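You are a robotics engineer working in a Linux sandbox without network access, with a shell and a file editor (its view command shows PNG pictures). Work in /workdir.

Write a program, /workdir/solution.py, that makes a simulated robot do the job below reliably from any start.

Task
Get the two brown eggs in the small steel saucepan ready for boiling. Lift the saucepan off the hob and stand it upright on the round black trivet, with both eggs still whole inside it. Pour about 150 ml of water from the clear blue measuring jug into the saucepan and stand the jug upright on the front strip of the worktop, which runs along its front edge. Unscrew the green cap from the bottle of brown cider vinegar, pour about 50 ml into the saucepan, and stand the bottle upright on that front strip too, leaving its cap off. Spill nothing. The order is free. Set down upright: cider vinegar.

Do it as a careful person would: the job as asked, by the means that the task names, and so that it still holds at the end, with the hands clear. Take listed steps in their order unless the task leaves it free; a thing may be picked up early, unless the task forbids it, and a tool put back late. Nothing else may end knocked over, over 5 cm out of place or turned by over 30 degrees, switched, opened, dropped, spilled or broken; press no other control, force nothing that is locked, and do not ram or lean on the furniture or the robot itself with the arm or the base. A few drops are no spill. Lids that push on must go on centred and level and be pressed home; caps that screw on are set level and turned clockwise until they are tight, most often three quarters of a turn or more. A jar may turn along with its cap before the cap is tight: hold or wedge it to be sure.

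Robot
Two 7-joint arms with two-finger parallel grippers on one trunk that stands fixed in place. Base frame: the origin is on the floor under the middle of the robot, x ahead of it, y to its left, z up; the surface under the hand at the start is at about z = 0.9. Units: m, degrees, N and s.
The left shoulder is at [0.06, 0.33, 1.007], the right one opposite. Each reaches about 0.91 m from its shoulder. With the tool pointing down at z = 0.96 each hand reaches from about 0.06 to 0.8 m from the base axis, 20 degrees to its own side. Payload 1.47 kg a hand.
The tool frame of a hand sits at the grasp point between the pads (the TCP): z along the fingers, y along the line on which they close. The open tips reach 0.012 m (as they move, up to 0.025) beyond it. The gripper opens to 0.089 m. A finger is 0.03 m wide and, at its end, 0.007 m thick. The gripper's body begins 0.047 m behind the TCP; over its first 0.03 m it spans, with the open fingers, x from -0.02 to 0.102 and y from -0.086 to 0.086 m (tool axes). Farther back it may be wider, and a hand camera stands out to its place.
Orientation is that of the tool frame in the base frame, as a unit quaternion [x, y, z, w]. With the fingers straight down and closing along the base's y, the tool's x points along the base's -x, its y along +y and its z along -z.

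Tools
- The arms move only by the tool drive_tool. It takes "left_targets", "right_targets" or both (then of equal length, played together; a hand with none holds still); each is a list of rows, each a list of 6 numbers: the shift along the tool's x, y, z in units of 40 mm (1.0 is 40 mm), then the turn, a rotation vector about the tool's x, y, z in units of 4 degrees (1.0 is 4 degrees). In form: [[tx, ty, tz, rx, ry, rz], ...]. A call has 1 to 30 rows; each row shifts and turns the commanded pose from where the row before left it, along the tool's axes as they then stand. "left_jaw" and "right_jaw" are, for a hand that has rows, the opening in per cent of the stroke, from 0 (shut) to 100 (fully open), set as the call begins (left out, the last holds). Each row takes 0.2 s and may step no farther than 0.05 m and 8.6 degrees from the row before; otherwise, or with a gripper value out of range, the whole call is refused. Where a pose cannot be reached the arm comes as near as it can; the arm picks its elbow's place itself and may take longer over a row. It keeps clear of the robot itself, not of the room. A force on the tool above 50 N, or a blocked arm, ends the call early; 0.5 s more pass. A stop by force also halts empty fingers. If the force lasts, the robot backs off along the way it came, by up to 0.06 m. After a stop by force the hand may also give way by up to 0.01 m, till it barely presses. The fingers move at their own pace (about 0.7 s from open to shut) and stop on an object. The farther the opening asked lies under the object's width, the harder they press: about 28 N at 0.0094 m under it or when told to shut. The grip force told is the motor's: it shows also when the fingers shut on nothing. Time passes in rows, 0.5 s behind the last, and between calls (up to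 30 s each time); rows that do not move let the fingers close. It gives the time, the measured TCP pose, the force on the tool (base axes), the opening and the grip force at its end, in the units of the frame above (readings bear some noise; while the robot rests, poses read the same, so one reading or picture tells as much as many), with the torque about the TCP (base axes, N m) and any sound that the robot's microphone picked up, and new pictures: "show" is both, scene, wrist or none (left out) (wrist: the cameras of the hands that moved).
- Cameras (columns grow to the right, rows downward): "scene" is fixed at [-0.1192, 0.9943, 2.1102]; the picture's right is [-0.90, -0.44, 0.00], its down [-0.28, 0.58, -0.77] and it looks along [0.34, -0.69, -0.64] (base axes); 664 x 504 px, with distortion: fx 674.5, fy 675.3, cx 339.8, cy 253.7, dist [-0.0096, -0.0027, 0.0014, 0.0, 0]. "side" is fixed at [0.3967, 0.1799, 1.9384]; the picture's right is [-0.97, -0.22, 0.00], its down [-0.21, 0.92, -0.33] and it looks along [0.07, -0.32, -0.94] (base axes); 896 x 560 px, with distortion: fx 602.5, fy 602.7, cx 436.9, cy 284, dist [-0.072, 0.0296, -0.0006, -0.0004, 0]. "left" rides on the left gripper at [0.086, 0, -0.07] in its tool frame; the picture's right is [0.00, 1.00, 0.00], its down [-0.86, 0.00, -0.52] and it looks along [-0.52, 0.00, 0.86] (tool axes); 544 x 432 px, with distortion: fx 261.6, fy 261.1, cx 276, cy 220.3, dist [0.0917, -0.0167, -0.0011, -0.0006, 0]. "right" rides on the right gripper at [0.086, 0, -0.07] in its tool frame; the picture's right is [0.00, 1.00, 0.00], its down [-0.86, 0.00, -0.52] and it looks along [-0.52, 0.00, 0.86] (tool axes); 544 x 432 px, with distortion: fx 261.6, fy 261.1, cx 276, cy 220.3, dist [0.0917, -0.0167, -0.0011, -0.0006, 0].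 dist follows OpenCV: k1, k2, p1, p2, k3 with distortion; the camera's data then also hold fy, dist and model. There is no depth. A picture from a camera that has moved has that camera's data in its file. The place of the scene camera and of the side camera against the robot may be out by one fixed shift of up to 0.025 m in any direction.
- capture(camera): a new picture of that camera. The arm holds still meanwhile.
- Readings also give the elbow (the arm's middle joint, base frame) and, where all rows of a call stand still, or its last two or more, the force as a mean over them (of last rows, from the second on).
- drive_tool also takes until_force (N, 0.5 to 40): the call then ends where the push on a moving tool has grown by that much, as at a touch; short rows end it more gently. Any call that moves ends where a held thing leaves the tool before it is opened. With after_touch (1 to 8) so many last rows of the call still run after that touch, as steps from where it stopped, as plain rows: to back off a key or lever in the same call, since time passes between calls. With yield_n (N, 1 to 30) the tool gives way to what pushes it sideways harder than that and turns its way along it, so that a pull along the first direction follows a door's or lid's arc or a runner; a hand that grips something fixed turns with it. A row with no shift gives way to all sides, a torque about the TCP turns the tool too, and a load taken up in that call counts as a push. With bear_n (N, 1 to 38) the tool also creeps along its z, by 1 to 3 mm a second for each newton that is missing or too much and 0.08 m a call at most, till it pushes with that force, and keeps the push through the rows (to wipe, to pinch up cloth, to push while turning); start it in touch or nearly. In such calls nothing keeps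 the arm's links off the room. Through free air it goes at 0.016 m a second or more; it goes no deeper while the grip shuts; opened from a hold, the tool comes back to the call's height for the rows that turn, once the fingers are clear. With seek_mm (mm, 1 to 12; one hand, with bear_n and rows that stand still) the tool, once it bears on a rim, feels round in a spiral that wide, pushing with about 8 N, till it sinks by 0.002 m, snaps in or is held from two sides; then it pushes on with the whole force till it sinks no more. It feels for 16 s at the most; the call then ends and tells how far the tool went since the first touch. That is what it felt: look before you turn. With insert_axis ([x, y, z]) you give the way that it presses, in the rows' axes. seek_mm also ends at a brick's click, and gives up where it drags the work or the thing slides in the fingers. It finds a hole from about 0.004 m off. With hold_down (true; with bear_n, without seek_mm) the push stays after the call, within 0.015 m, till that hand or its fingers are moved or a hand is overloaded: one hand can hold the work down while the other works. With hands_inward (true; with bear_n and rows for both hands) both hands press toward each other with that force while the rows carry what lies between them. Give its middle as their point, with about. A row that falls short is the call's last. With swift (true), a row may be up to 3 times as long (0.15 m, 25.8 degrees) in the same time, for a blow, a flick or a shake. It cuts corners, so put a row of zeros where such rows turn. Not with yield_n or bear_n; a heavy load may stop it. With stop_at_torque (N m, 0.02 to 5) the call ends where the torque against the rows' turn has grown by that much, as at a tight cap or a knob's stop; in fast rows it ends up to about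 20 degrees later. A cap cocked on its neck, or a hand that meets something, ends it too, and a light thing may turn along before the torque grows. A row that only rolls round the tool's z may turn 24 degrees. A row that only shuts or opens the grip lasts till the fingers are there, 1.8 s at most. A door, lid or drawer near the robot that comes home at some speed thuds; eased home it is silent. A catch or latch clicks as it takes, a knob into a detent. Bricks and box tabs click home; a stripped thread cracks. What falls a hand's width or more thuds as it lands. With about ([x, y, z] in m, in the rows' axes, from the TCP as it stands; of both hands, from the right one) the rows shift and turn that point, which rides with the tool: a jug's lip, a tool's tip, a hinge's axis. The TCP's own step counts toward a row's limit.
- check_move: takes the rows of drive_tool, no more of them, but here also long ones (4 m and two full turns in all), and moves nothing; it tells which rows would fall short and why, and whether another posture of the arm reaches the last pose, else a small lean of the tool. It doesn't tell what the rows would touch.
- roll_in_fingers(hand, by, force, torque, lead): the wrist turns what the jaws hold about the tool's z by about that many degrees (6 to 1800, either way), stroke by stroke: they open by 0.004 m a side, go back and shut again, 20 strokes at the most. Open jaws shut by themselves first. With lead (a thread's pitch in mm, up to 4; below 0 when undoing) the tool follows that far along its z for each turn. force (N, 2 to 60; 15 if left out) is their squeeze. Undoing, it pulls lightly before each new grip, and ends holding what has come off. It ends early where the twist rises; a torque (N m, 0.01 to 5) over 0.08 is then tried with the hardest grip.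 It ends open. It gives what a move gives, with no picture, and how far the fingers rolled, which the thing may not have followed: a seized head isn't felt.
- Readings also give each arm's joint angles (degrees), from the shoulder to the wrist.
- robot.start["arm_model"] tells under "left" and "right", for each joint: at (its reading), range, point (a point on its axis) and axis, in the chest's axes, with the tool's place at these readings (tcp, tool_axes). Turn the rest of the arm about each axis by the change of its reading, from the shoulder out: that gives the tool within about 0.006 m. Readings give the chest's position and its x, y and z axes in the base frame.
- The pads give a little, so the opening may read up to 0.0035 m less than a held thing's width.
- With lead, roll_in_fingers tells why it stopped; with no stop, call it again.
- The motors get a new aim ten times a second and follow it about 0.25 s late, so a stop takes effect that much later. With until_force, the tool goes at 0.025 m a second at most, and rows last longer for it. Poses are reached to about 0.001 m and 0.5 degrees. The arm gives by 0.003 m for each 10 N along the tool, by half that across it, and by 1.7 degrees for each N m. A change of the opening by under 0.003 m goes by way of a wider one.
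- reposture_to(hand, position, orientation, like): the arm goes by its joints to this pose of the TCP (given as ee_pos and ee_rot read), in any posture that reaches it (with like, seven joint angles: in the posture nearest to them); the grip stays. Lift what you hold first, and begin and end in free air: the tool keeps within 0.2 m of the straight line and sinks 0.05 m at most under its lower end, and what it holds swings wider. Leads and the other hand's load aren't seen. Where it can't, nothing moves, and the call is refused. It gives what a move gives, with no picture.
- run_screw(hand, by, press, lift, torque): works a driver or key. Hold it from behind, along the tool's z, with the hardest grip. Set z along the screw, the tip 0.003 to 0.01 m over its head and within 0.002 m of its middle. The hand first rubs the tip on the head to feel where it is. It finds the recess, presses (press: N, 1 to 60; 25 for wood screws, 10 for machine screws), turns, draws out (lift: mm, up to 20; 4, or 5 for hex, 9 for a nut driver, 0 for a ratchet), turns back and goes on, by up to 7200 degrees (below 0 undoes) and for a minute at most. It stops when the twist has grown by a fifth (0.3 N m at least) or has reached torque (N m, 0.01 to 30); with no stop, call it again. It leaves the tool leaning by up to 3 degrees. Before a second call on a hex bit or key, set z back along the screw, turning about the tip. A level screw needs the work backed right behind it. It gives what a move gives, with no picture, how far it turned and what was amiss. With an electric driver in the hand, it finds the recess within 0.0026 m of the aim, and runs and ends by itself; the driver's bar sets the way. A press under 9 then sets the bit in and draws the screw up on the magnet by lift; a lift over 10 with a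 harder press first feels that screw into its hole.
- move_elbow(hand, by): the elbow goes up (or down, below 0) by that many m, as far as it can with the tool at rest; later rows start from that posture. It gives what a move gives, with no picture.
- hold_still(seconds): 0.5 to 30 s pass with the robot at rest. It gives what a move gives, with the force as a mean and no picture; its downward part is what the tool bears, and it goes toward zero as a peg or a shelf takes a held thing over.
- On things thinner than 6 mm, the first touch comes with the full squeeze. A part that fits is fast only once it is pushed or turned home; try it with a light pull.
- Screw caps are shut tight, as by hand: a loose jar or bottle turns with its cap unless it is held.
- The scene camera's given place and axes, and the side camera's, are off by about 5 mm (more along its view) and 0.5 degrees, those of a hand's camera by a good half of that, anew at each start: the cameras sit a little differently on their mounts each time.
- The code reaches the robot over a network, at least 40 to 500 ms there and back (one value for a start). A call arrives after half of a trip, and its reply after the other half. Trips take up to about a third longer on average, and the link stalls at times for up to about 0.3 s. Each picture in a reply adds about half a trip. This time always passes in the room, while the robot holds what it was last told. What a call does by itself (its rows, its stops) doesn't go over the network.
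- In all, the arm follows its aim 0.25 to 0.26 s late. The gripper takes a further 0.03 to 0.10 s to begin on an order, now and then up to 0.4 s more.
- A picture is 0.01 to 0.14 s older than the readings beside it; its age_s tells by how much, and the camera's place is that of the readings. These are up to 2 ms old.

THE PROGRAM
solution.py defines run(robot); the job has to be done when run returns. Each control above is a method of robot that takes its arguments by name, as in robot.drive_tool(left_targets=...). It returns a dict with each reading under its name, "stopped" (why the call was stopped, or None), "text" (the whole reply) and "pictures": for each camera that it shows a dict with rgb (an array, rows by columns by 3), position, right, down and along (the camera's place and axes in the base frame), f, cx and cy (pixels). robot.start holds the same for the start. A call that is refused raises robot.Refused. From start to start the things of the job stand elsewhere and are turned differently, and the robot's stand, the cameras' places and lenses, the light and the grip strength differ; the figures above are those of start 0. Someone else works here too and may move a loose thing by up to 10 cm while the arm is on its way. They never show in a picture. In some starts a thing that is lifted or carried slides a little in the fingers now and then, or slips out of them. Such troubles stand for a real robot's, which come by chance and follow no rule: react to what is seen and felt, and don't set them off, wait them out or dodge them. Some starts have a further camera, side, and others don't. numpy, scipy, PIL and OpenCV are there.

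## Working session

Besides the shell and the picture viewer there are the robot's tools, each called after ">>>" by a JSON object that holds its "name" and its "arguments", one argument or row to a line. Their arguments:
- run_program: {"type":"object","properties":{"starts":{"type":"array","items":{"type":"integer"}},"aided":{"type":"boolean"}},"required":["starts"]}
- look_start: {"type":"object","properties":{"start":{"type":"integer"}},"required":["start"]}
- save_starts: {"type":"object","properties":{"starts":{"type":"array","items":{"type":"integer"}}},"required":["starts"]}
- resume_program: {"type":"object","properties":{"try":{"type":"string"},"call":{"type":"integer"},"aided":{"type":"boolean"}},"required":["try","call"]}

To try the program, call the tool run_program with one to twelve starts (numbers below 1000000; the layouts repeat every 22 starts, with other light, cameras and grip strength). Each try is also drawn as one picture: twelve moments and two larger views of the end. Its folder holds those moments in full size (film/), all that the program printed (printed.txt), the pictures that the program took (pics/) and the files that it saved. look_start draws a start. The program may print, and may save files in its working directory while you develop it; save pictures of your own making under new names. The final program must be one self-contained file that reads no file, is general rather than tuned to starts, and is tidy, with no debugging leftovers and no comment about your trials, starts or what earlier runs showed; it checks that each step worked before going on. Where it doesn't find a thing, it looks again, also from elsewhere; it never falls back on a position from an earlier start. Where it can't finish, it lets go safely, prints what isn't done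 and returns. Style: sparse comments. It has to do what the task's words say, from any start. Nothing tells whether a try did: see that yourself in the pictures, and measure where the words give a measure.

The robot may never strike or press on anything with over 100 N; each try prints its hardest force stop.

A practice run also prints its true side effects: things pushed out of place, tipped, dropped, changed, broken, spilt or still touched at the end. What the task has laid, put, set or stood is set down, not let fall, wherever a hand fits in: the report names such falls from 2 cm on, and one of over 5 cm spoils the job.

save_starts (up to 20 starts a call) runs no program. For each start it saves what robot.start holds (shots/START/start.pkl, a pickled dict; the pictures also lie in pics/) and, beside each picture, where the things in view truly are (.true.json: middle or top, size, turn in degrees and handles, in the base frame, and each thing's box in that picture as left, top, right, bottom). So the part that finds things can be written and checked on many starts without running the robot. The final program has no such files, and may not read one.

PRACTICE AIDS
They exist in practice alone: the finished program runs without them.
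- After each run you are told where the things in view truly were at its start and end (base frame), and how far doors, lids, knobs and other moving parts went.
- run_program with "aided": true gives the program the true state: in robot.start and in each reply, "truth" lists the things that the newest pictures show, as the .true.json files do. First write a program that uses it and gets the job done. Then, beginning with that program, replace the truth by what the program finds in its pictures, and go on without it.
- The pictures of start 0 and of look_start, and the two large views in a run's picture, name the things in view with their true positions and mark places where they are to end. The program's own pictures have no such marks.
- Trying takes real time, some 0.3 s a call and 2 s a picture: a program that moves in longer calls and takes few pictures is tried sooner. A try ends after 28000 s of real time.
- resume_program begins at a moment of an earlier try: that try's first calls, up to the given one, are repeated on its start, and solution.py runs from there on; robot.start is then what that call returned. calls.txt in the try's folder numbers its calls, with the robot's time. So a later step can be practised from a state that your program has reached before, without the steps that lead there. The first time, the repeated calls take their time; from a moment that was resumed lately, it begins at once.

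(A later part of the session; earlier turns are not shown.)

```bash
cd /workdir && ls && cat build.sh && wc -l src/*.py
```

```text
S.py
build.sh
data.py
dist.py
exp.py
fake.py
kin.py
lg.py
lib0.py
mont.py
par.sh
pics
pourlog.py
rp.py
rp2.py
runs
shots
slide.py
solution.py
src
start0
t1.py
t2.py
t3.py
t4.py
tab.py
tdbg.py
tmp
tplan.py
tsv.py
tv.py
tv1.py
tv2.py
tv3.py
v
vis.py
#!/bin/sh
cd /workdir
case $1 in
aided) cat src/core.py src/aided.py src/job.py src/dev.py > ${2:-solution.py};;
dev) cat src/core.py src/vision.py src/job.py src/dev.py > ${2:-solution.py};;
final) cat src/core.py src/vision.py src/job.py > ${2:-solution.py};;
esac
   42 src/aided.py
  437 src/core.py
   40 src/dev.py
   28 src/fast.py
  515 src/job.py
  321 src/vision.py
 1383 total
```

```bash
cd /workdir && cat src/core.py
```

```text
"""Uncap the vinegar, stand the saucepan on the trivet, then add water and vinegar by weight."""
from collections import namedtuple
from itertools import product

import cv2
import numpy as np
from scipy.spatial.transform import Rotation

UP = np.array([0.0, 0.0, 1.0])
HANDS = ("right", "left")
OTHER = {"right": "left", "left": "right"}
SIDE = {"right": -1, "left": 1}
HANDLED = ("pan", "jug")

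# Heights in m. Depths are counted from the worktop's front edge.
WORKTOP = 0.9
TRIVET_TOP = WORKTOP + 0.018
HOB_TOP = WORKTOP + 0.05
CLEAR_HEIGHT = WORKTOP + 0.32
STRIP_MIDDLE = 0.13
LEDGES = ((0.0, WORKTOP), (0.29, WORKTOP + 0.03), (0.345, HOB_TOP + 0.003), (0.72, 2.5))
OVERHANGS = ((0.31, 1.66), (0.46, 1.42))

TRIVET_RADIUS = 0.09
PAN_RADIUS, PAN_HEIGHT, PAN_LENGTH = 0.075, 0.078, 0.231
JUG_RADIUS, JUG_FOOT, JUG_HEIGHT, JUG_SPOUT = 0.06, 0.049, 0.145, 0.072
BOTTLE_PROFILE = ((0.0, 0.033), (0.14, 0.033), (0.2, 0.015), (0.233, 0.014))
BOTTLE_RADIUS, BOTTLE_HEIGHT = 0.033, 0.233
CAP_RADIUS, CAP_HEIGHT, CAP_TOP = 0.016, 0.018, 0.236


class Trouble(Exception):
    """A step did not go as planned."""


# ---------------------------------------------------------------- geometry

def way(heading):
    a = np.radians(heading)
    return np.stack([np.cos(a), np.sin(a), np.zeros_like(a)], -1)


def bearing(v):
    return float(np.degrees(np.arctan2(v[1], v[0])))


def wrap(degrees):
    return (degrees + 180) % 360 - 180


def shift(x=0.0, y=0.0, z=0.0):
    pose = np.eye(4)
    pose[:3, 3] = x, y, z
    return pose


def turn(axis, degrees):
    c, s = np.cos(np.radians(degrees)), np.sin(np.radians(degrees))
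    i, j = {"x": (1, 2), "y": (2, 0), "z": (0, 1)}[axis]
    pose = np.eye(4)
    pose[i, i], pose[i, j], pose[j, i], pose[j, j] = c, -s, s, c
    return pose


def standing(xy, z, yaw=0.0):
    return shift(xy[0], xy[1], z) @ turn("z", yaw)


def yaw_of(pose):
    return bearing(pose[:3, 0])


def pointing(heading, pitch):
    """Tool axes with the fingers along the heading, pitched down, and the camera uppermost."""
    return turn("z", heading) @ turn("y", 90 + pitch) @ turn("z", 180)


def raised(pose, by):
    return shift(z=by) @ pose


def at_height(pose, z):
    return raised(pose, z - pose[2, 3])


def carried(pose, points):
    return points @ np.swapaxes(pose[..., :3, :3], -1, -2) + pose[..., None, :3, 3]


def rotation_vectors(matrices):
    m = matrices
    v = np.stack([m[..., 2, 1] - m[..., 1, 2], m[..., 0, 2] - m[..., 2, 0], m[..., 1, 0] - m[..., 0, 1]], -1) / 2
    sine = np.linalg.norm(v, axis=-1, keepdims=True)
    cosine = (np.trace(m, axis1=-2, axis2=-1)[..., None] - 1) / 2
    return v * np.arctan2(sine, cosine) / np.maximum(sine, 1e-12)


def difference(a, b):
    """Shift and rotation vector, in base axes, that take the poses a to b."""
    return b[..., :3, 3] - a[..., :3, 3], rotation_vectors(b[..., :3, :3] @ np.swapaxes(a[..., :3, :3], -1, -2))


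def apart(a, b):
    move, spin = difference(a, b)
    return np.linalg.norm(move, axis=-1), np.degrees(np.linalg.norm(spin, axis=-1))


def between(a, b, part):
    move, spin = difference(a, b)
    pose = a.copy()
    pose[..., :3, 3] += move * part
    pose[..., :3, :3] = Rotation.from_rotvec(spin * part).as_matrix() @ a[..., :3, :3]
    return pose


def ring(radius, z, count=16):
    return way(np.arange(count) * 360 / count) * radius + UP * z


def lathe(profile, levels):
    heights, radii = np.transpose(profile)
    return np.vstack([ring(np.interp(z, heights, radii), z) for z in np.linspace(0, heights[-1], levels)])


def pan_handle(reach):
    """Points on the middle line of the saucepan's handle, which lies along the pan's x."""
    reach = np.asarray(reach, float)
    return np.stack([reach, 0 * reach, 0.06 + 0.15 * (reach - 0.078)], -1)


# ---------------------------------------------------------------- the arms and the room

# Spheres (x, y, z, radius) in the tool frame; the last two are the fingers.
HAND_SPHERES = np.array([
    [0, 0, -0.247, 0.055], [0, 0, -0.19, 0.048], [0, 0, -0.14, 0.048], [0.012, 0, -0.09, 0.046],
    [0.086, 0, -0.07, 0.024], [0, 0.055, -0.064, 0.028], [0, -0.055, -0.064, 0.028],
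    [0, 0.035, -0.012, 0.024], [0, -0.035, -0.012, 0.024]])
ARM_RADII = np.r_[0.07, 0.065, 0.075, 0.06, 0.06, 0.07, 0.068, HAND_SPHERES[:, 3]]
FIRST_WRIST_SPHERE = 5
PARTNER_RADII = ARM_RADII + np.r_[[0.06] * 7, [0] * len(HAND_SPHERES)]
LOAD_SPHERES = {"pan": [[0, 0, 0.04, 0.085], [0.14, 0, 0.07, 0.02], [0.21, 0, 0.08, 0.02]],
                "jug": [[0, 0, 0.04, 0.062], [0, 0, 0.11, 0.07], [0.08, 0, 0.08, 0.04]],
                "bottle": [[0, 0, 0.025, 0.042], [0, 0, 0.11, 0.04], [0, 0, 0.2, 0.035]],
                "cap": [[0, 0, 0, 0.016]] * 3}
POSTURE_SEEDS = np.array([[a, -25, b, 110, c, d, 0] for a, b in ((-20, 30), (20, 0), (60, -35), (95, -75))
                          for c, d in ((0, 85), (0, -35), (90, 60), (-90, 60))], float)


class Arm:
    """Kinematics of one arm, for many postures at once."""

    def __init__(self, model, start):
        chest, axes = np.array(start["chest position"]), np.array(start["chest axes"])
        self.at = np.array(model["at"])
        self.low, self.high = np.transpose(model["range"])
        self.points = chest + np.array(model["point"]) @ axes
        self.axes = np.array(model["axis"]) @ axes
        self.axes /= np.linalg.norm(self.axes, axis=1, keepdims=True)
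        self.skews = np.cross(np.eye(3)[None], self.axes[:, None])
        self.tool = shift(*(chest + np.array(model["tcp"]) @ axes))
        self.tool[:3, :3] = (np.array(model["tool_axes"]) @ axes).T
        self.shoulder = self.points[0]

    def forward(self, q):
        angles = np.radians(q - self.at)[..., None, None]
        pose = np.tile(np.eye(4), (len(q), 1, 1))
        rotation, offset = pose[:, :3, :3], pose[:, :3, 3]
        points, axes = [], []
        for i, skew in enumerate(self.skews):
            points.append(rotation @ self.points[i] + offset)
            axes.append(rotation @ self.axes[i])
            rotation = rotation @ (np.eye(3) + np.sin(angles[:, i]) * skew + (1 - np.cos(angles[:, i])) * (skew @ skew))
            offset = points[-1] - rotation @ self.points[i]
        pose[:, :3, :3], pose[:, :3, 3] = rotation, offset
        return pose @ self.tool, np.stack(points, 1), np.stack(axes, 1)

    def solve(self, goals, q, rounds):
        """Least joint motion toward the goals, as the controller makes it; also gives what is left."""
        for remaining in range(rounds, -1, -1):
            tool, points, axes = self.forward(q)
            move, spin = difference(tool, goals)
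            error = np.hstack([move, 0.3 * spin])
            if not remaining:
                return q, np.linalg.norm(error, axis=1)
            jacobian = np.concatenate([np.cross(axes, tool[:, None, :3, 3] - points), 0.3 * axes], 2)
            normal = np.swapaxes(jacobian, 1, 2) @ jacobian + 1e-4 * np.eye(6)
            step = (jacobian @ np.linalg.solve(normal, error[..., None]))[..., 0]
            q = q + np.degrees(step * np.minimum(1, 0.5 / (np.abs(step).max(1, keepdims=True) + 1e-9)))

    def spheres(self, q):
        tool, points, axes = self.forward(q)
        shoulder, elbow, wrist = points[:, 1], points[:, 3], points[:, 4]
        back = axes[:, 4] * np.sign(np.sum(axes[:, 4] * (elbow - wrist), 1, keepdims=True))
        links = [shoulder, (shoulder + points[:, 2]) / 2, elbow, wrist + 0.26 * back, wrist + 0.17 * back,
                 wrist + 0.08 * back, wrist]
        return np.concatenate([np.stack(links, 1), carried(tool, HAND_SPHERES[:, :3])], 1), tool


class Room:
    """What has been found so far: the worktop's edge and a pose for each thing, at its foot.

    The saucepan's and the jug's x axes point along their handles.
    """

    def __init__(self):
        self.edge = None
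        self.things = {}

    def posts(self, skip=()):
        """The things as upright cylinders (x, y, radius, top)."""
        shapes = {
            "trivet": [(0, TRIVET_RADIUS, TRIVET_TOP - WORKTOP)],
            "pan": [(0, PAN_RADIUS, PAN_HEIGHT)] + [(r, 0.013, 0.092) for r in np.arange(0.085, 0.225, 0.015)],
            "jug": [(0, JUG_RADIUS, JUG_HEIGHT), (0.07, 0.014, 0.138), (0.089, 0.014, 0.138), (-0.047, 0.025, JUG_HEIGHT)],
            "bottle": [(0, BOTTLE_RADIUS, 0.17), (0, 0.02, CAP_TOP)],
            "cap": [(0, CAP_RADIUS, CAP_HEIGHT)]}
        posts = [(*(pose[:2, 3] + x * pose[:2, 0]), radius, pose[2, 3] + top)
                 for name, pose in self.things.items() if name not in skip for x, radius, top in shapes[name]]
        return np.array(posts or [(9.0, 9.0, 0.0, 0.0)])

    def gap_to_things(self, points, skip=()):
        posts = self.posts(skip)
        out = np.hypot(points[..., :1] - posts[:, 0], points[..., 1:2] - posts[:, 1]) - posts[:, 2]
        return np.hypot(np.maximum(out, 0), np.maximum(points[..., 2:] - posts[:, 3], 0)).min(-1)

    def gap_to_furniture(self, points):
        x, z = points[..., 0], points[..., 2]
        if self.edge is None:
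            return np.hypot(np.maximum(0.2 - x, 0), np.maximum(z - WORKTOP - CAP_TOP, 0))
        gaps = [np.hypot(np.maximum(self.edge + d - x, 0), np.maximum(z - top, 0)) for d, top in LEDGES]
        gaps += [np.hypot(np.maximum(self.edge + d - x, 0), np.maximum(under - z, 0)) for d, under in OVERHANGS]
        return np.min(gaps, 0)

    def lift_needed(self, points, skip, margin):
        """How far each set of points must rise to pass over all that stands there."""
        posts = self.posts(skip)
        out = np.hypot(points[..., :1] - posts[:, 0], points[..., 1:2] - posts[:, 1]) - posts[:, 2]
        floor = (posts[:, 3] - 4 * np.maximum(out - 0.012, 0)).max(-1)
        for depth, top in LEDGES[:3]:
            floor = np.maximum(floor, top - 4 * np.maximum(self.edge + depth - 0.012 - points[..., 0], 0) * (depth > 0))
        return (floor + margin - points[..., 2]).max(-1)


def gap_to_robot(points, shoulder):
    """Clearance from the camera mast, its head and the arm's own column."""
    x, y, z = np.moveaxis(points, -1, 0)
    mast = np.hypot(x + 0.13, y) - 0.05
    head = np.linalg.norm(np.maximum([x - 0.06, np.abs(y) - 0.13, 1.52 - z], 0), axis=0)
    column = np.hypot(np.hypot(x - shoulder[0], y - shoulder[1]), np.maximum(z - shoulder[2], 0)) - 0.085
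    column[..., :FIRST_WRIST_SPHERE] = 1.0
    return np.minimum(np.minimum(mast, head), column)


def gap_between(centres, others, radii):
    return (np.linalg.norm(centres[..., None, :] - others[..., None, :, :], axis=-1) - radii).min(-1)


# An option for the planner: key poses of the tool, a cost of its own, and the grip and aim behind it.
Option = namedtuple("Option", "route cost grip aim", defaults=(0, None, None))
Plan = namedtuple("Plan", "cost hand option posture")
LEAD_IN = np.linspace(0, 1, 17)[1:]


class Planner:
    """Rehearses routes on the arm model and ranks them by clearance and by ease for the joints."""

    def __init__(self, body, room):
        self.body, self.room = body, room

    def strain(self, hand, q, skip=(), load=None):
        arm, partner = self.body.arms[hand], self.body.spheres(OTHER[hand])
        spheres, tool = arm.spheres(q)
        to_furniture = self.room.gap_to_furniture(spheres)
        to_furniture[:, -2:] += 0.03
        gap = np.min([to_furniture, gap_between(spheres, partner, PARTNER_RADII), self.room.gap_to_things(spheres, skip),
                      gap_to_robot(spheres, arm.shoulder) + 0.01], 0)
        gap = (gap - ARM_RADII).min(1)
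        if load is not None:
            centres, links = carried(tool, load[..., :3]), slice(FIRST_WRIST_SPHERE)
            to_arms = np.minimum(gap_between(centres, spheres[:, links], ARM_RADII[links] + 0.05),
                                 gap_between(centres, partner, ARM_RADII))
            gap = np.minimum(gap, (to_arms - load[..., 3]).min(1))
        slack = np.minimum(q - arm.low, arm.high - q).min(1)
        bend = q[:, 3] - 24
        strain = (6 * np.exp(-gap / 0.015) + 6 * np.exp(-slack / 10) + 4 * np.exp(-bend / 12)
                  + 4 * np.exp(-(spheres[:, 2, 2] - 0.98) / 0.05) + (q[:, 2] / 90) ** 4)
        return np.where((gap > 0.004) & (slack > 4) & (bend > 4), strain, np.inf)

    def lead_ins(self, hand, poses):
        """Ways to each pose that follow the tool's path under a plain turning of the joints.

        Gives for each way the pose's index, the posture that it aims at, the one it ends in, and its cost.
        """
        arm, now = self.body.arms[hand], self.body.joints(hand)
        unique, inverse = np.unique(poses.round(5), axis=0, return_inverse=True)
        seeds = np.vstack([now, POSTURE_SEEDS])
        goals = np.repeat(unique, len(seeds), 0)
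        aims, left = arm.solve(goals, np.tile(seeds, (len(unique), 1)), 25)
        aims, q = wrap(aims), np.tile(now, (len(goals), 1))
        cost, jerk = np.where(left < 0.001, 0.0, np.inf), np.zeros(len(goals))
        ends = np.sort([goals[:, 2, 3], np.full(len(goals), self.body.pose(hand)[2, 3])], 0)
        for part in LEAD_IN:
            alive = np.isfinite(cost)
            guide = arm.forward(now + (aims[alive] - now) * part)[0]
            moved, left = arm.solve(guide, q[alive], 3)
            height = guide[:, 2, 3]
            strain = self.strain(hand, moved) + 10 * np.maximum(height - ends[1, alive] - 0.1, 0)
            cost[alive] = np.maximum(cost[alive], np.where((left < 0.002) & (height > ends[0, alive] - 0.04), strain, np.inf))
            jerk[alive] = np.maximum(jerk[alive], np.abs(moved - q[alive]).max(1))
            q[alive] = moved
        cost += (jerk / 18) ** 2
        slots = (inverse.reshape(-1, 1) * len(seeds) + np.argsort(cost.reshape(len(unique), -1))[inverse.ravel(), :6]).ravel()
        return np.repeat(np.arange(len(poses)), 6), aims[slots], q[slots], cost[slots]

    def rank(self, hand, options, skip=(), lead_in=True):
        """Plans, best first. Without a lead-in, the tool goes straight to the route's first pose."""
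        if not options:
            return []
        arm = self.body.arms[hand]
        routes = np.array([option.route if lead_in else [self.body.pose(hand), *option.route] for option in options])
        loads = np.array([load_spheres(option.grip) for option in options]) if options[0].grip else None
        if lead_in:
            index, aims, q, extra = self.lead_ins(hand, routes[:, 0])
        else:
            index, extra = np.arange(len(options)), np.zeros(len(options))
            aims = q = np.tile(self.body.joints(hand), (len(options), 1))
        worst, jerk = np.zeros(len(q)), np.zeros(len(q))
        for leg in range(routes.shape[1] - 1):
            length, angle = apart(routes[:, leg], routes[:, leg + 1])
            steps = int(np.ceil(max(length.max() / 0.04, angle.max() / 10, 1)))
            span = np.maximum(np.maximum(length / 0.04, angle / 10) / steps, 0.25)
            for step in range(1, steps + 1):
                alive = np.isfinite(worst + extra)
                index, q, aims, worst, jerk, extra = (a[alive] for a in (index, q, aims, worst, jerk, extra))
                if not len(index):
                    return []
                before = q
                q, left = arm.solve(between(routes[:, leg], routes[:, leg + 1], step / steps)[index], q, 3)
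                strain = self.strain(hand, q, skip, None if loads is None else loads[index])
                worst = np.maximum(worst, np.where(left < 0.002, strain, np.inf))
                jerk = np.maximum(jerk, np.abs(q - before).max(1) / span[index])
        costs = worst + 0.7 * extra + (jerk / 25) ** 2 + np.array([option.cost for option in options])[index]
        return [Plan(costs[i], hand, options[index[i]], aims[i]) for i in np.argsort(costs)[:1] if np.isfinite(costs[i])]


def load_spheres(grip):
    spheres = np.array(LOAD_SPHERES[grip.name], float)
    spheres[:, :3] = carried(np.linalg.inv(grip.tool), spheres[:, :3])
    return spheres


# ---------------------------------------------------------------- motion

class Body:
    """The robot's controls, in terms of tool poses."""

    def __init__(self, robot):
        self.robot, self.reading = robot, robot.start
        self.arms = {hand: Arm(robot.start["arm_model"][hand], robot.start) for hand in HANDS}

    def pose(self, hand):
        pose = shift(*self.reading[hand + "_ee_pos"])
        pose[:3, :3] = Rotation.from_quat(self.reading[hand + "_ee_rot"]).as_matrix()
        return pose

    def joints(self, hand):
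        return np.array(self.reading[hand + "_joint angles"], float)

    def spheres(self, hand):
        return self.arms[hand].spheres(self.joints(hand)[None])[0][0]

    def width(self, hand):
        return self.reading[hand + "_grip_width"]

    def call(self, control, **arguments):
        self.reading = getattr(self.robot, control)(**arguments)
        return self.reading

    def picture(self, camera):
        return self.robot.capture(camera=camera)["pictures"][camera]

    def weigh(self, hand, seconds):
        return -self.call("hold_still", seconds=seconds)[hand + "_mean force"][2]

    def jaw(self, hand, opening, **options):
        self.call("drive_tool", **{hand + "_targets": [[0.0] * 6], hand + "_jaw": opening}, **options)
        return self.width(hand)

    def follow(self, hand, route, step=0.04, swing=7.5, gentle=False, jaw=None, **options):
        """Goes through the poses at no more than step m and swing degrees a row; tells why it stopped early."""
        keys = np.array([self.pose(hand), *route])
        length, angle = apart(keys[:-1], keys[1:])
        marks = np.r_[0, np.cumsum(np.maximum(np.maximum(length / step, angle / swing), 1e-6))]
        ramp = min(4, marks[-1]) if gentle else 0
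        count = max(int(np.ceil(marks[-1] + ramp)), 1)
        beats = np.arange(count) + 0.5
        pace = np.minimum(np.minimum(beats, count - beats) / max(ramp, 0.5), 1)
        poses = []
        for mark in np.cumsum(pace) / pace.sum() * marks[-1]:
            leg = min(np.searchsorted(marks, mark) - 1, len(route) - 1)
            poses.append(between(keys[leg], keys[leg + 1], (mark - marks[leg]) / (marks[leg + 1] - marks[leg])))
        if jaw is not None:
            options[hand + "_jaw"] = jaw
        last = keys[0]
        for begin in range(0, count, 30):
            rows = []
            for pose in poses[begin:begin + 30]:
                move, spin = difference(last, pose)
                rows.append(np.r_[move @ last[:3, :3] / 0.04, np.degrees(spin @ last[:3, :3]) / 4].tolist())
                last = pose
            stopped = self.call("drive_tool", **{hand + "_targets": rows}, **options)["stopped"]
            if stopped:
                return stopped
            off, twist = apart(self.pose(hand), last)
            if off > 0.012 or twist > 4:
                return "the arm fell short"
        return None

    def go(self, hand, *route, **options):
        stopped = self.follow(hand, route, **options)
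        if stopped:
            raise Trouble(f"{hand} hand: {stopped}")

    def go_exactly(self, hand, pose, **options):
        self.go(hand, pose, **options)
        off, twist = apart(self.pose(hand), pose)
        if off > 0.0015 or twist > 0.7:
            self.go(hand, pose)

    def enter(self, plans):
        """Takes the tool to the first pose of the best plan, and returns that plan."""
        if not plans:
            raise Trouble("no clear way for the arm")
        plan = plans[0]
        now = self.joints(plan.hand)
        self.go(plan.hand, *self.arms[plan.hand].forward(now + np.outer(LEAD_IN, plan.posture - now))[0])
        return plan
```

```bash
cd /workdir && cat src/vision.py
```

```text
# ---------------------------------------------------------------- pictures

def blur(image, sigma):
    return cv2.GaussianBlur(image, (0, 0), sigma)


def slopes(image):
    return [cv2.Sobel(image, cv2.CV_32F, *order, scale=1 / 8) for order in ((1, 0), (0, 1))]


def ramp(values, low, high):
    return np.clip((values - low) / (high - low), 0, 1)


class View:
    """A hand camera's picture, undistorted, as maps of edges and colours at any blur."""

    def __init__(self, picture):
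        self.lens = np.array([[picture["f"], 0, picture["cx"]], [0, picture["fy"], picture["cy"]], [0, 0, 1]])
        self.size = picture["rgb"].shape[1::-1]
        source = cv2.initUndistortRectifyMap(self.lens, np.array(picture["dist"], float), None, self.lens, self.size, cv2.CV_32FC2)[0]
        rgb = cv2.remap(picture["rgb"].astype(np.float32), source, None, cv2.INTER_LINEAR, borderMode=cv2.BORDER_REPLICATE)
        self.logs = np.log(blur(rgb, 0.8) + 10)
        self.free_depth = np.where(np.all((source > 2) & (source < np.subtract(self.size, 3)), -1), 9, 0).astype(np.float32)
        camera = shift(*picture["position"])
        camera[:3, :3] = np.transpose([picture["right"], picture["down"], picture["along"]])
        self.eye, self.to_camera = camera[:3, 3], np.linalg.inv(camera)
        self.maps = {}

    def pixels(self, in_camera):
        return in_camera[..., :2] / np.maximum(in_camera[..., 2:], 0.01) * np.diag(self.lens)[:2] + self.lens[:2, 2]

    def cover(self, free_depth, points):
        """Marks what lies behind the convex body that these points span as hidden."""
        in_camera = carried(self.to_camera, points)
        if in_camera[:, 2].min() > 0.01:
            mask = cv2.fillConvexPoly(np.zeros(free_depth.shape, np.uint8), cv2.convexHull(np.int32(self.pixels(in_camera))), 1)
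            np.minimum(free_depth, in_camera[:, 2].mean(), out=free_depth, where=mask > 0)

    def map(self, cue, sigma):
        if (cue, sigma) not in self.maps:
            self.maps[cue, sigma] = self.make_map(cue, sigma)
        return self.maps[cue, sigma]

    def make_map(self, cue, sigma):
        """Edges give twice their direction, and steps in colour their direction, as complex numbers up to 1."""
        red, green, blue = np.moveaxis(self.logs, -1, 0)
        if cue == "edge":
            u, v = slopes(self.logs)
            uu, vv, uv = (blur((a * b).mean(-1), sigma) for a, b in ((u, u), (v, v), (u, v)))
            return (uu - vv + 2j * uv) / (0.5 * (uu + vv + blur(uu + vv, 2 * sigma)) + 0.0003 / sigma)
        if cue == "green":
            return blur(ramp(green - np.maximum(red, blue), 0.1, 0.35), sigma)
        if cue == "orange":
            return blur(ramp(red - green, 0.3, 0.55) * ramp(green - blue, 0.05, 0.25), sigma)
        level, faint = {"bluer": (blue - red, 0.04), "darker": (-green, 0.1),
                        "greener": (green - np.maximum(red, blue), 0.06)}[cue]
        u, v = slopes(blur(level, sigma) * (sigma ** 2 + 1) ** 0.5)
        power = u * u + v * v
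        return -(u + 1j * v) / np.sqrt(0.5 * (power + blur(power, 2 * sigma)) + faint ** 2)

    def read(self, marks, feet, sigma, free_depth):
        """For each foot and mark, how well the picture agrees there, and the mark's weight if it is in sight."""
        to_camera = self.to_camera @ feet
        in_camera = carried(to_camera, marks.points)
        u, v = np.moveaxis(np.clip(self.pixels(in_camera), 0, np.subtract(self.size, 1.001)), -1, 0)
        field, i, j = self.map(marks.cue, sigma), v.astype(int), u.astype(int)
        a, b = v - i, u - j
        values = ((1 - a) * ((1 - b) * field[i, j] + b * field[i, j + 1])
                  + a * ((1 - b) * field[i + 1, j] + b * field[i + 1, j + 1]))
        if marks.normals is not None:
            normals = marks.normals @ np.swapaxes(to_camera[:, :3, :3], 1, 2)
            across = normals[..., 0] - 1j * normals[..., 1]
            values = (values * (across / (np.abs(across) + 1e-12)) ** (2 if marks.cue == "edge" else 1)).real
        return values, marks.weights * ((in_camera[..., 2] > 0.02) & (in_camera[..., 2] < free_depth[i, j]))


# ---------------------------------------------------------------- how the things look

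# Points in a thing's own frame where a cue should show, with the outward normals of the planes of sight.
# Eyes are the camera's places in that frame, one for each pose that is tried.
Marks = namedtuple("Marks", "cue points normals weights")


def loop(eyes, points):
    tangents = np.roll(points, -1, 0) - np.roll(points, 1, 0)
    return points, np.cross(tangents, eyes[:, None] - points), np.ones((len(eyes), len(points)))


def wall_end(eyes, points, slope, facing):
    """The part of a wall's round end where that wall faces the eye, or where it does not."""
    points, normals, _ = loop(eyes, points)
    outward = points * (1, 1, 0) / np.hypot(points[:, :1], points[:, 1:2]) - slope * UP
    return points, normals, 1.0 * ((np.sum(outward * (eyes[:, None] - points), -1) > 0) == facing)


def flanks(eyes, low, high, count):
    """Both sides of a cone's outline; low and high are (height, radius)."""
    heights, radii = np.linspace(low, high, 2 * count + 1)[1::2].T
    slope = (high[1] - low[1]) / (high[0] - low[0])
    cosine = (low[1] + slope * (eyes[:, 2:] - low[0])) / (np.hypot(eyes[:, :1], eyes[:, 1:2]) + 1e-9)
    angles = np.arctan2(eyes[:, 1:2], eyes[:, :1]) + np.arccos(np.clip(cosine, -1, 1)) * np.repeat([1, -1], count)
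    spokes = way(np.degrees(angles))
    points = spokes * np.tile(radii, 2)[:, None] + np.outer(np.tile(heights, 2), UP)
    return points, spokes - slope * UP, np.repeat(1.0 * (np.abs(cosine) < 1), 2 * count, 1)


def bar(eyes, middle, half_width, half_thickness):
    """Both sides of a bar that runs through these points in the xz plane."""
    normals = np.cross(np.gradient(middle, axis=0), eyes[:, None] - middle)
    normals /= np.linalg.norm(normals, axis=-1, keepdims=True)
    offsets = normals * np.hypot(half_width * normals[..., 1:2], half_thickness * np.hypot(normals[..., :1], normals[..., 2:]))
    return np.hstack([middle + offsets, middle - offsets]), np.hstack([normals, -normals]), np.ones((len(eyes), 2 * len(middle)))


def joined(*parts):
    points, normals, weights = zip(*parts)
    points = [np.broadcast_to(p, n.shape) for p, n in zip(points, normals)]
    return np.hstack(points), np.hstack(normals), np.hstack(weights)


def outline(eyes, low, high, around, along, rim=None):
    slope = (high[1] - low[1]) / (high[0] - low[0])
    rim = ring(high[1], high[0], around) if rim is None else rim
    return joined(wall_end(eyes, ring(low[1], low[0], around), slope, True), flanks(eyes, low, high, along),
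                  wall_end(eyes, rim, slope, False))


def patch(eyes, points):
    return points, None, np.ones((len(eyes), len(points)))


# Each look is a list of (importance, agreement that counts as full, marks).

def trivet_look(eyes, turned):
    return [(2, 1, Marks("darker", *outline(eyes, (0, 0.093), (0.018, 0.091), 40, 1))),
            (1, 1, Marks("edge", *loop(eyes, ring(0.087, 0.014, 40))))]


def pan_look(eyes, turned):
    opening = np.vstack([ring(radius, PAN_HEIGHT, count) for radius, count in ((0.012, 3), (0.035, 10), (0.058, 16))])
    wall = joined(wall_end(eyes, ring(0.069, 0.006, 24), 0, True), flanks(eyes, (0.01, 0.072), (0.075, 0.072), 3))
    look = [(4, 1, Marks("edge", *loop(eyes, ring(0.0725, PAN_HEIGHT, 40)))), (0.5, 1, Marks("edge", *wall)),
            (1.5, 0.08, Marks("orange", *patch(eyes, opening)))]
    if turned:
        look.append((2, 1, Marks("edge", *bar(eyes, pan_handle(np.linspace(0.095, 0.22, 14)), 0.0105, 0.005))))
    return look


JUG_HANDLE = np.array([(x, 0, 0.13) for x in (0.067, 0.073, 0.079, 0.085)] + [(0.092, 0, 0.124)]
                      + [(0.095, 0, z) for z in np.linspace(0.113, 0.04, 7)])


def jug_look(eyes, turned):
    rim = ring(0.0592, 0, 40)
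    if turned:
        rim /= np.cos(np.radians(np.maximum(35 - np.abs(np.arange(0, 360, 9) - 180), 0)))[:, None]
    rim += JUG_HEIGHT * UP
    edge = outline(eyes, (0.002, JUG_FOOT), (JUG_HEIGHT, JUG_RADIUS), 32, 8, rim)
    look = [(3, 1, Marks("bluer", *edge)), (1, 1, Marks("edge", *edge)), (1, 1, Marks("edge", *loop(eyes, rim)))]
    if turned:
        handle = bar(eyes, JUG_HANDLE, 0.011, 0.006)
        look += [(1.2, 1, Marks("bluer", *handle)), (0.6, 1, Marks("edge", *handle))]
    return look


def bottle_look(eyes):
    sides = flanks(eyes, (0.005, 0.0318), (0.137, 0.0318), 9)
    return [(2, 1, Marks("edge", *joined(sides, wall_end(eyes, ring(0.031, 0.003, 16), 0, True)))),
            (0.8, 1, Marks("darker", *joined(sides, wall_end(eyes, ring(0.031, 0.006, 16), 0, True)))),
            (0.4, 1, Marks("edge", *loop(eyes, ring(0.03, 0.139, 20)))),
            (0.6, 1, Marks("edge", *flanks(eyes, (0.14, 0.031), (0.2, 0.0135), 5)))]


def capped_bottle_look(eyes, turned):
    return bottle_look(eyes) + [(2, 1, Marks("greener", *outline(eyes, (0.213, 0.0155), (0.235, 0.0155), 16, 3))),
                                (1, 0.8, Marks("green", *patch(eyes, ring(0.008, 0.228, 6))))]


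def open_bottle_look(eyes, turned):
    band = ring(0.0145, 0.215, 16)
    neck = joined(loop(eyes, band), loop(eyes, ring(0.012, BOTTLE_HEIGHT, 12)))
    return bottle_look(eyes) + [(0.8, 1, Marks("edge", *neck)), (1.2, 0.4, Marks("green", *patch(eyes, band)))]


def cap_look(eyes, turned):
    return [(2, 1, Marks("greener", *outline(eyes, (0.001, CAP_RADIUS), (CAP_HEIGHT - 0.001, CAP_RADIUS), 16, 2))),
            (1, 0.8, Marks("green", *patch(eyes, ring(0.008, CAP_HEIGHT / 2, 6))))]


# ---------------------------------------------------------------- finding

CHANCE = 0.2
BALL = np.vstack([ring(np.cos(a), np.sin(a), 8) for a in np.radians([-75, -40, 0, 40, 75])])
Match = namedtuple("Match", "score agreement sight foot")


def poses_at(places, heights):
    """Upright poses from rows of x, y and yaw."""
    feet = np.tile(np.eye(4), (len(places), 1, 1))
    feet[:, :3, 0], feet[:, :3, 1] = way(places[:, 2]), way(places[:, 2] + 90)
    feet[:, :2, 3], feet[:, 2, 3] = places[:, :2], heights
    return feet


class Search:
    """Matches one thing's look against some views."""

    def __init__(self, room, name, views, capped):
        self.room, self.name, self.views = room, name, views
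        self.look = {"trivet": trivet_look, "pan": pan_look, "jug": jug_look, "cap": cap_look,
                     "bottle": capped_bottle_look if capped else open_bottle_look}[name]
        self.free_depths = [view.free_depth.copy() for view in views]
        if name == "trivet" and "pan" in room.things:
            for view, free_depth in zip(views, self.free_depths):
                view.cover(free_depth, carried(room.things["pan"], lathe(((0, 0.07), (PAN_HEIGHT, PAN_RADIUS)), 2)))

    def feet(self, places):
        """Poses from rows of x, y and yaw, each on what lies there."""
        feet = np.tile(shift(z=WORKTOP), (len(places), 1, 1))
        feet[:, :3, 0], feet[:, :3, 1], feet[:, :2, 3] = way(places[:, 2]), way(places[:, 2] + 90), places[:, :2]
        if self.name == "pan":
            trivet = self.room.things.get("trivet", shift(9))
            feet[np.linalg.norm(places[:, :2] - trivet[:2, 3], axis=1) < TRIVET_RADIUS, 2, 3] = TRIVET_TOP
            feet[places[:, 0] > self.room.edge + 0.35, 2, 3] = HOB_TOP
        return feet

    def judge(self, feet, step, turned):
        """For each pose, the agreement beyond chance and the share of the look in sight, summed over the views."""
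        scores, sight = np.zeros(len(feet)), np.full(len(feet), 1e-9)
        for view, free_depth in zip(self.views, self.free_depths):
            eyes = np.einsum("ni,nij->nj", view.eye - feet[:, :3, 3], feet[:, :3, :3])
            reach = max(np.linalg.norm(eyes - 0.1 * UP, axis=1).min(), 0.15)
            sigma = int(np.clip(round(0.5 * view.lens[0, 0] * step / reach), 1, 8))
            look = self.look(eyes, turned)
            total = sum(importance for importance, _, _ in look)
            for importance, full, marks in look:
                values, weights = view.read(marks, feet, sigma, free_depth)
                seen = weights.sum(1) + 1e-9
                share = importance / total * seen / np.maximum(marks.weights.sum(1), 1)
                scores += share * (np.minimum((values * weights).sum(1) / seen / full, 1) - CHANCE)
                sight += share
        return scores, sight

    def best_of(self, places, step, turned):
        return places[self.judge(self.feet(places), step, turned)[0].argmax()]

    def climb(self, place, step, turned, times=2):
        around = np.array(list(product(range(-2, 3), range(-2, 3), range(-2, 3) if turned else [0])))
        for _ in range(times):
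            place = self.best_of(place + around * (step, step, 500 * step), step, turned)
        return place

    def settle(self, place):
        """The match within about 0.015 m of this place."""
        turned = self.name in HANDLED
        feet = self.feet(self.climb(self.climb(place, 0.003, turned), 0.001, turned)[None])
        (score,), (sight,) = self.judge(feet, 0.003, turned)
        return Match(score, CHANCE + score / sight, sight, feet[0])

    def within(self, xs, ys):
        step = 0.007 if self.name in ("bottle", "cap") else 0.01
        grid = np.stack(np.meshgrid(np.arange(*xs, step), np.arange(*ys, step), [0]), -1)[:, :, 0]
        places = grid.reshape(-1, 3)
        scores = np.hstack([self.judge(self.feet(part), step, False)[0] for part in np.array_split(places, 1 + len(places) // 2500)])
        peaks = np.flatnonzero(scores == cv2.dilate(scores.reshape(grid.shape[:2]), np.ones((5, 5))).ravel())
        matches = []
        for place in places[peaks[np.argsort(-scores[peaks])[:5]]]:
            place = self.climb(place, 0.004, False, 1)
            if self.name in HANDLED:
                place = self.best_of(place + np.outer(np.arange(0, 360, 3), (0, 0, 1)), 0.004, True)
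            matches.append(self.settle(place))
        self.matches = matches
        return max(matches, key=lambda match: match.score)

    def as_before(self):
        foot = self.room.things[self.name]
        return self.settle(np.r_[foot[:2, 3], yaw_of(foot)])

    def nearby(self):
        x, y = self.room.things[self.name][:2, 3]
        return self.within((max(x - 0.13, self.room.edge), x + 0.131), (y - 0.13, y + 0.131))

    def anywhere(self):
        return self.within((self.room.edge + 0.01, self.room.edge + (0.7 if self.name == "pan" else 0.32)), (-0.75, 0.75))


def line_strengths(views, xs):
    """How clearly a line along y shows at each x, at the worktop's height."""
    ys = np.arange(-0.7, 0.7, 0.01)
    points, feet = np.outer(ys, (0, 1, 0)), np.array([shift(x, 0, WORKTOP) for x in xs])
    total, seen = np.zeros(len(xs)), np.full(len(xs), 20.0)
    for view in views:
        normals = np.cross((0, 1, 0), view.eye - feet[:, None, :3, 3] - points)
        values, weights = view.read(Marks("edge", points, normals, np.ones(len(ys))), feet, 1, view.free_depth)
        total += (values * weights).sum(1)
        seen += weights.sum(1)
    return total / seen


class Eyes:
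    """Finds the worktop's edge and the things in the hand cameras' pictures, and notes them in the room."""

    def __init__(self, body, room):
        self.body, self.room = body, room

    def take(self, hand):
        view = View(self.body.picture(hand))
        tool, half = self.body.pose(hand), self.body.width(hand) / 2
        for side in (1, -1):
            pad = product((-0.017, 0.017), (half - 0.002, half + 0.012), (-0.03, 0.027 - 0.25 * half))
            link = product((-0.02, 0.02), (half, half + 0.028), (-0.035, -0.008 - 0.25 * half))
            base = product((-0.02, 0.02), (0.03, 0.09), (-0.05, -0.045))
            for corners in (list(pad), [*link, *base]):
                view.cover(view.free_depth, carried(tool, np.multiply(corners, (1, side, 1))))
        view.cover(view.free_depth, carried(tool, np.array(list(product((-0.02, 0.036), (-0.07, 0.07), (-0.05, -0.048))))))
        for centre, radius in zip(self.body.spheres(OTHER[hand]), ARM_RADII):
            view.cover(view.free_depth, centre + radius * BALL)
        return view
```

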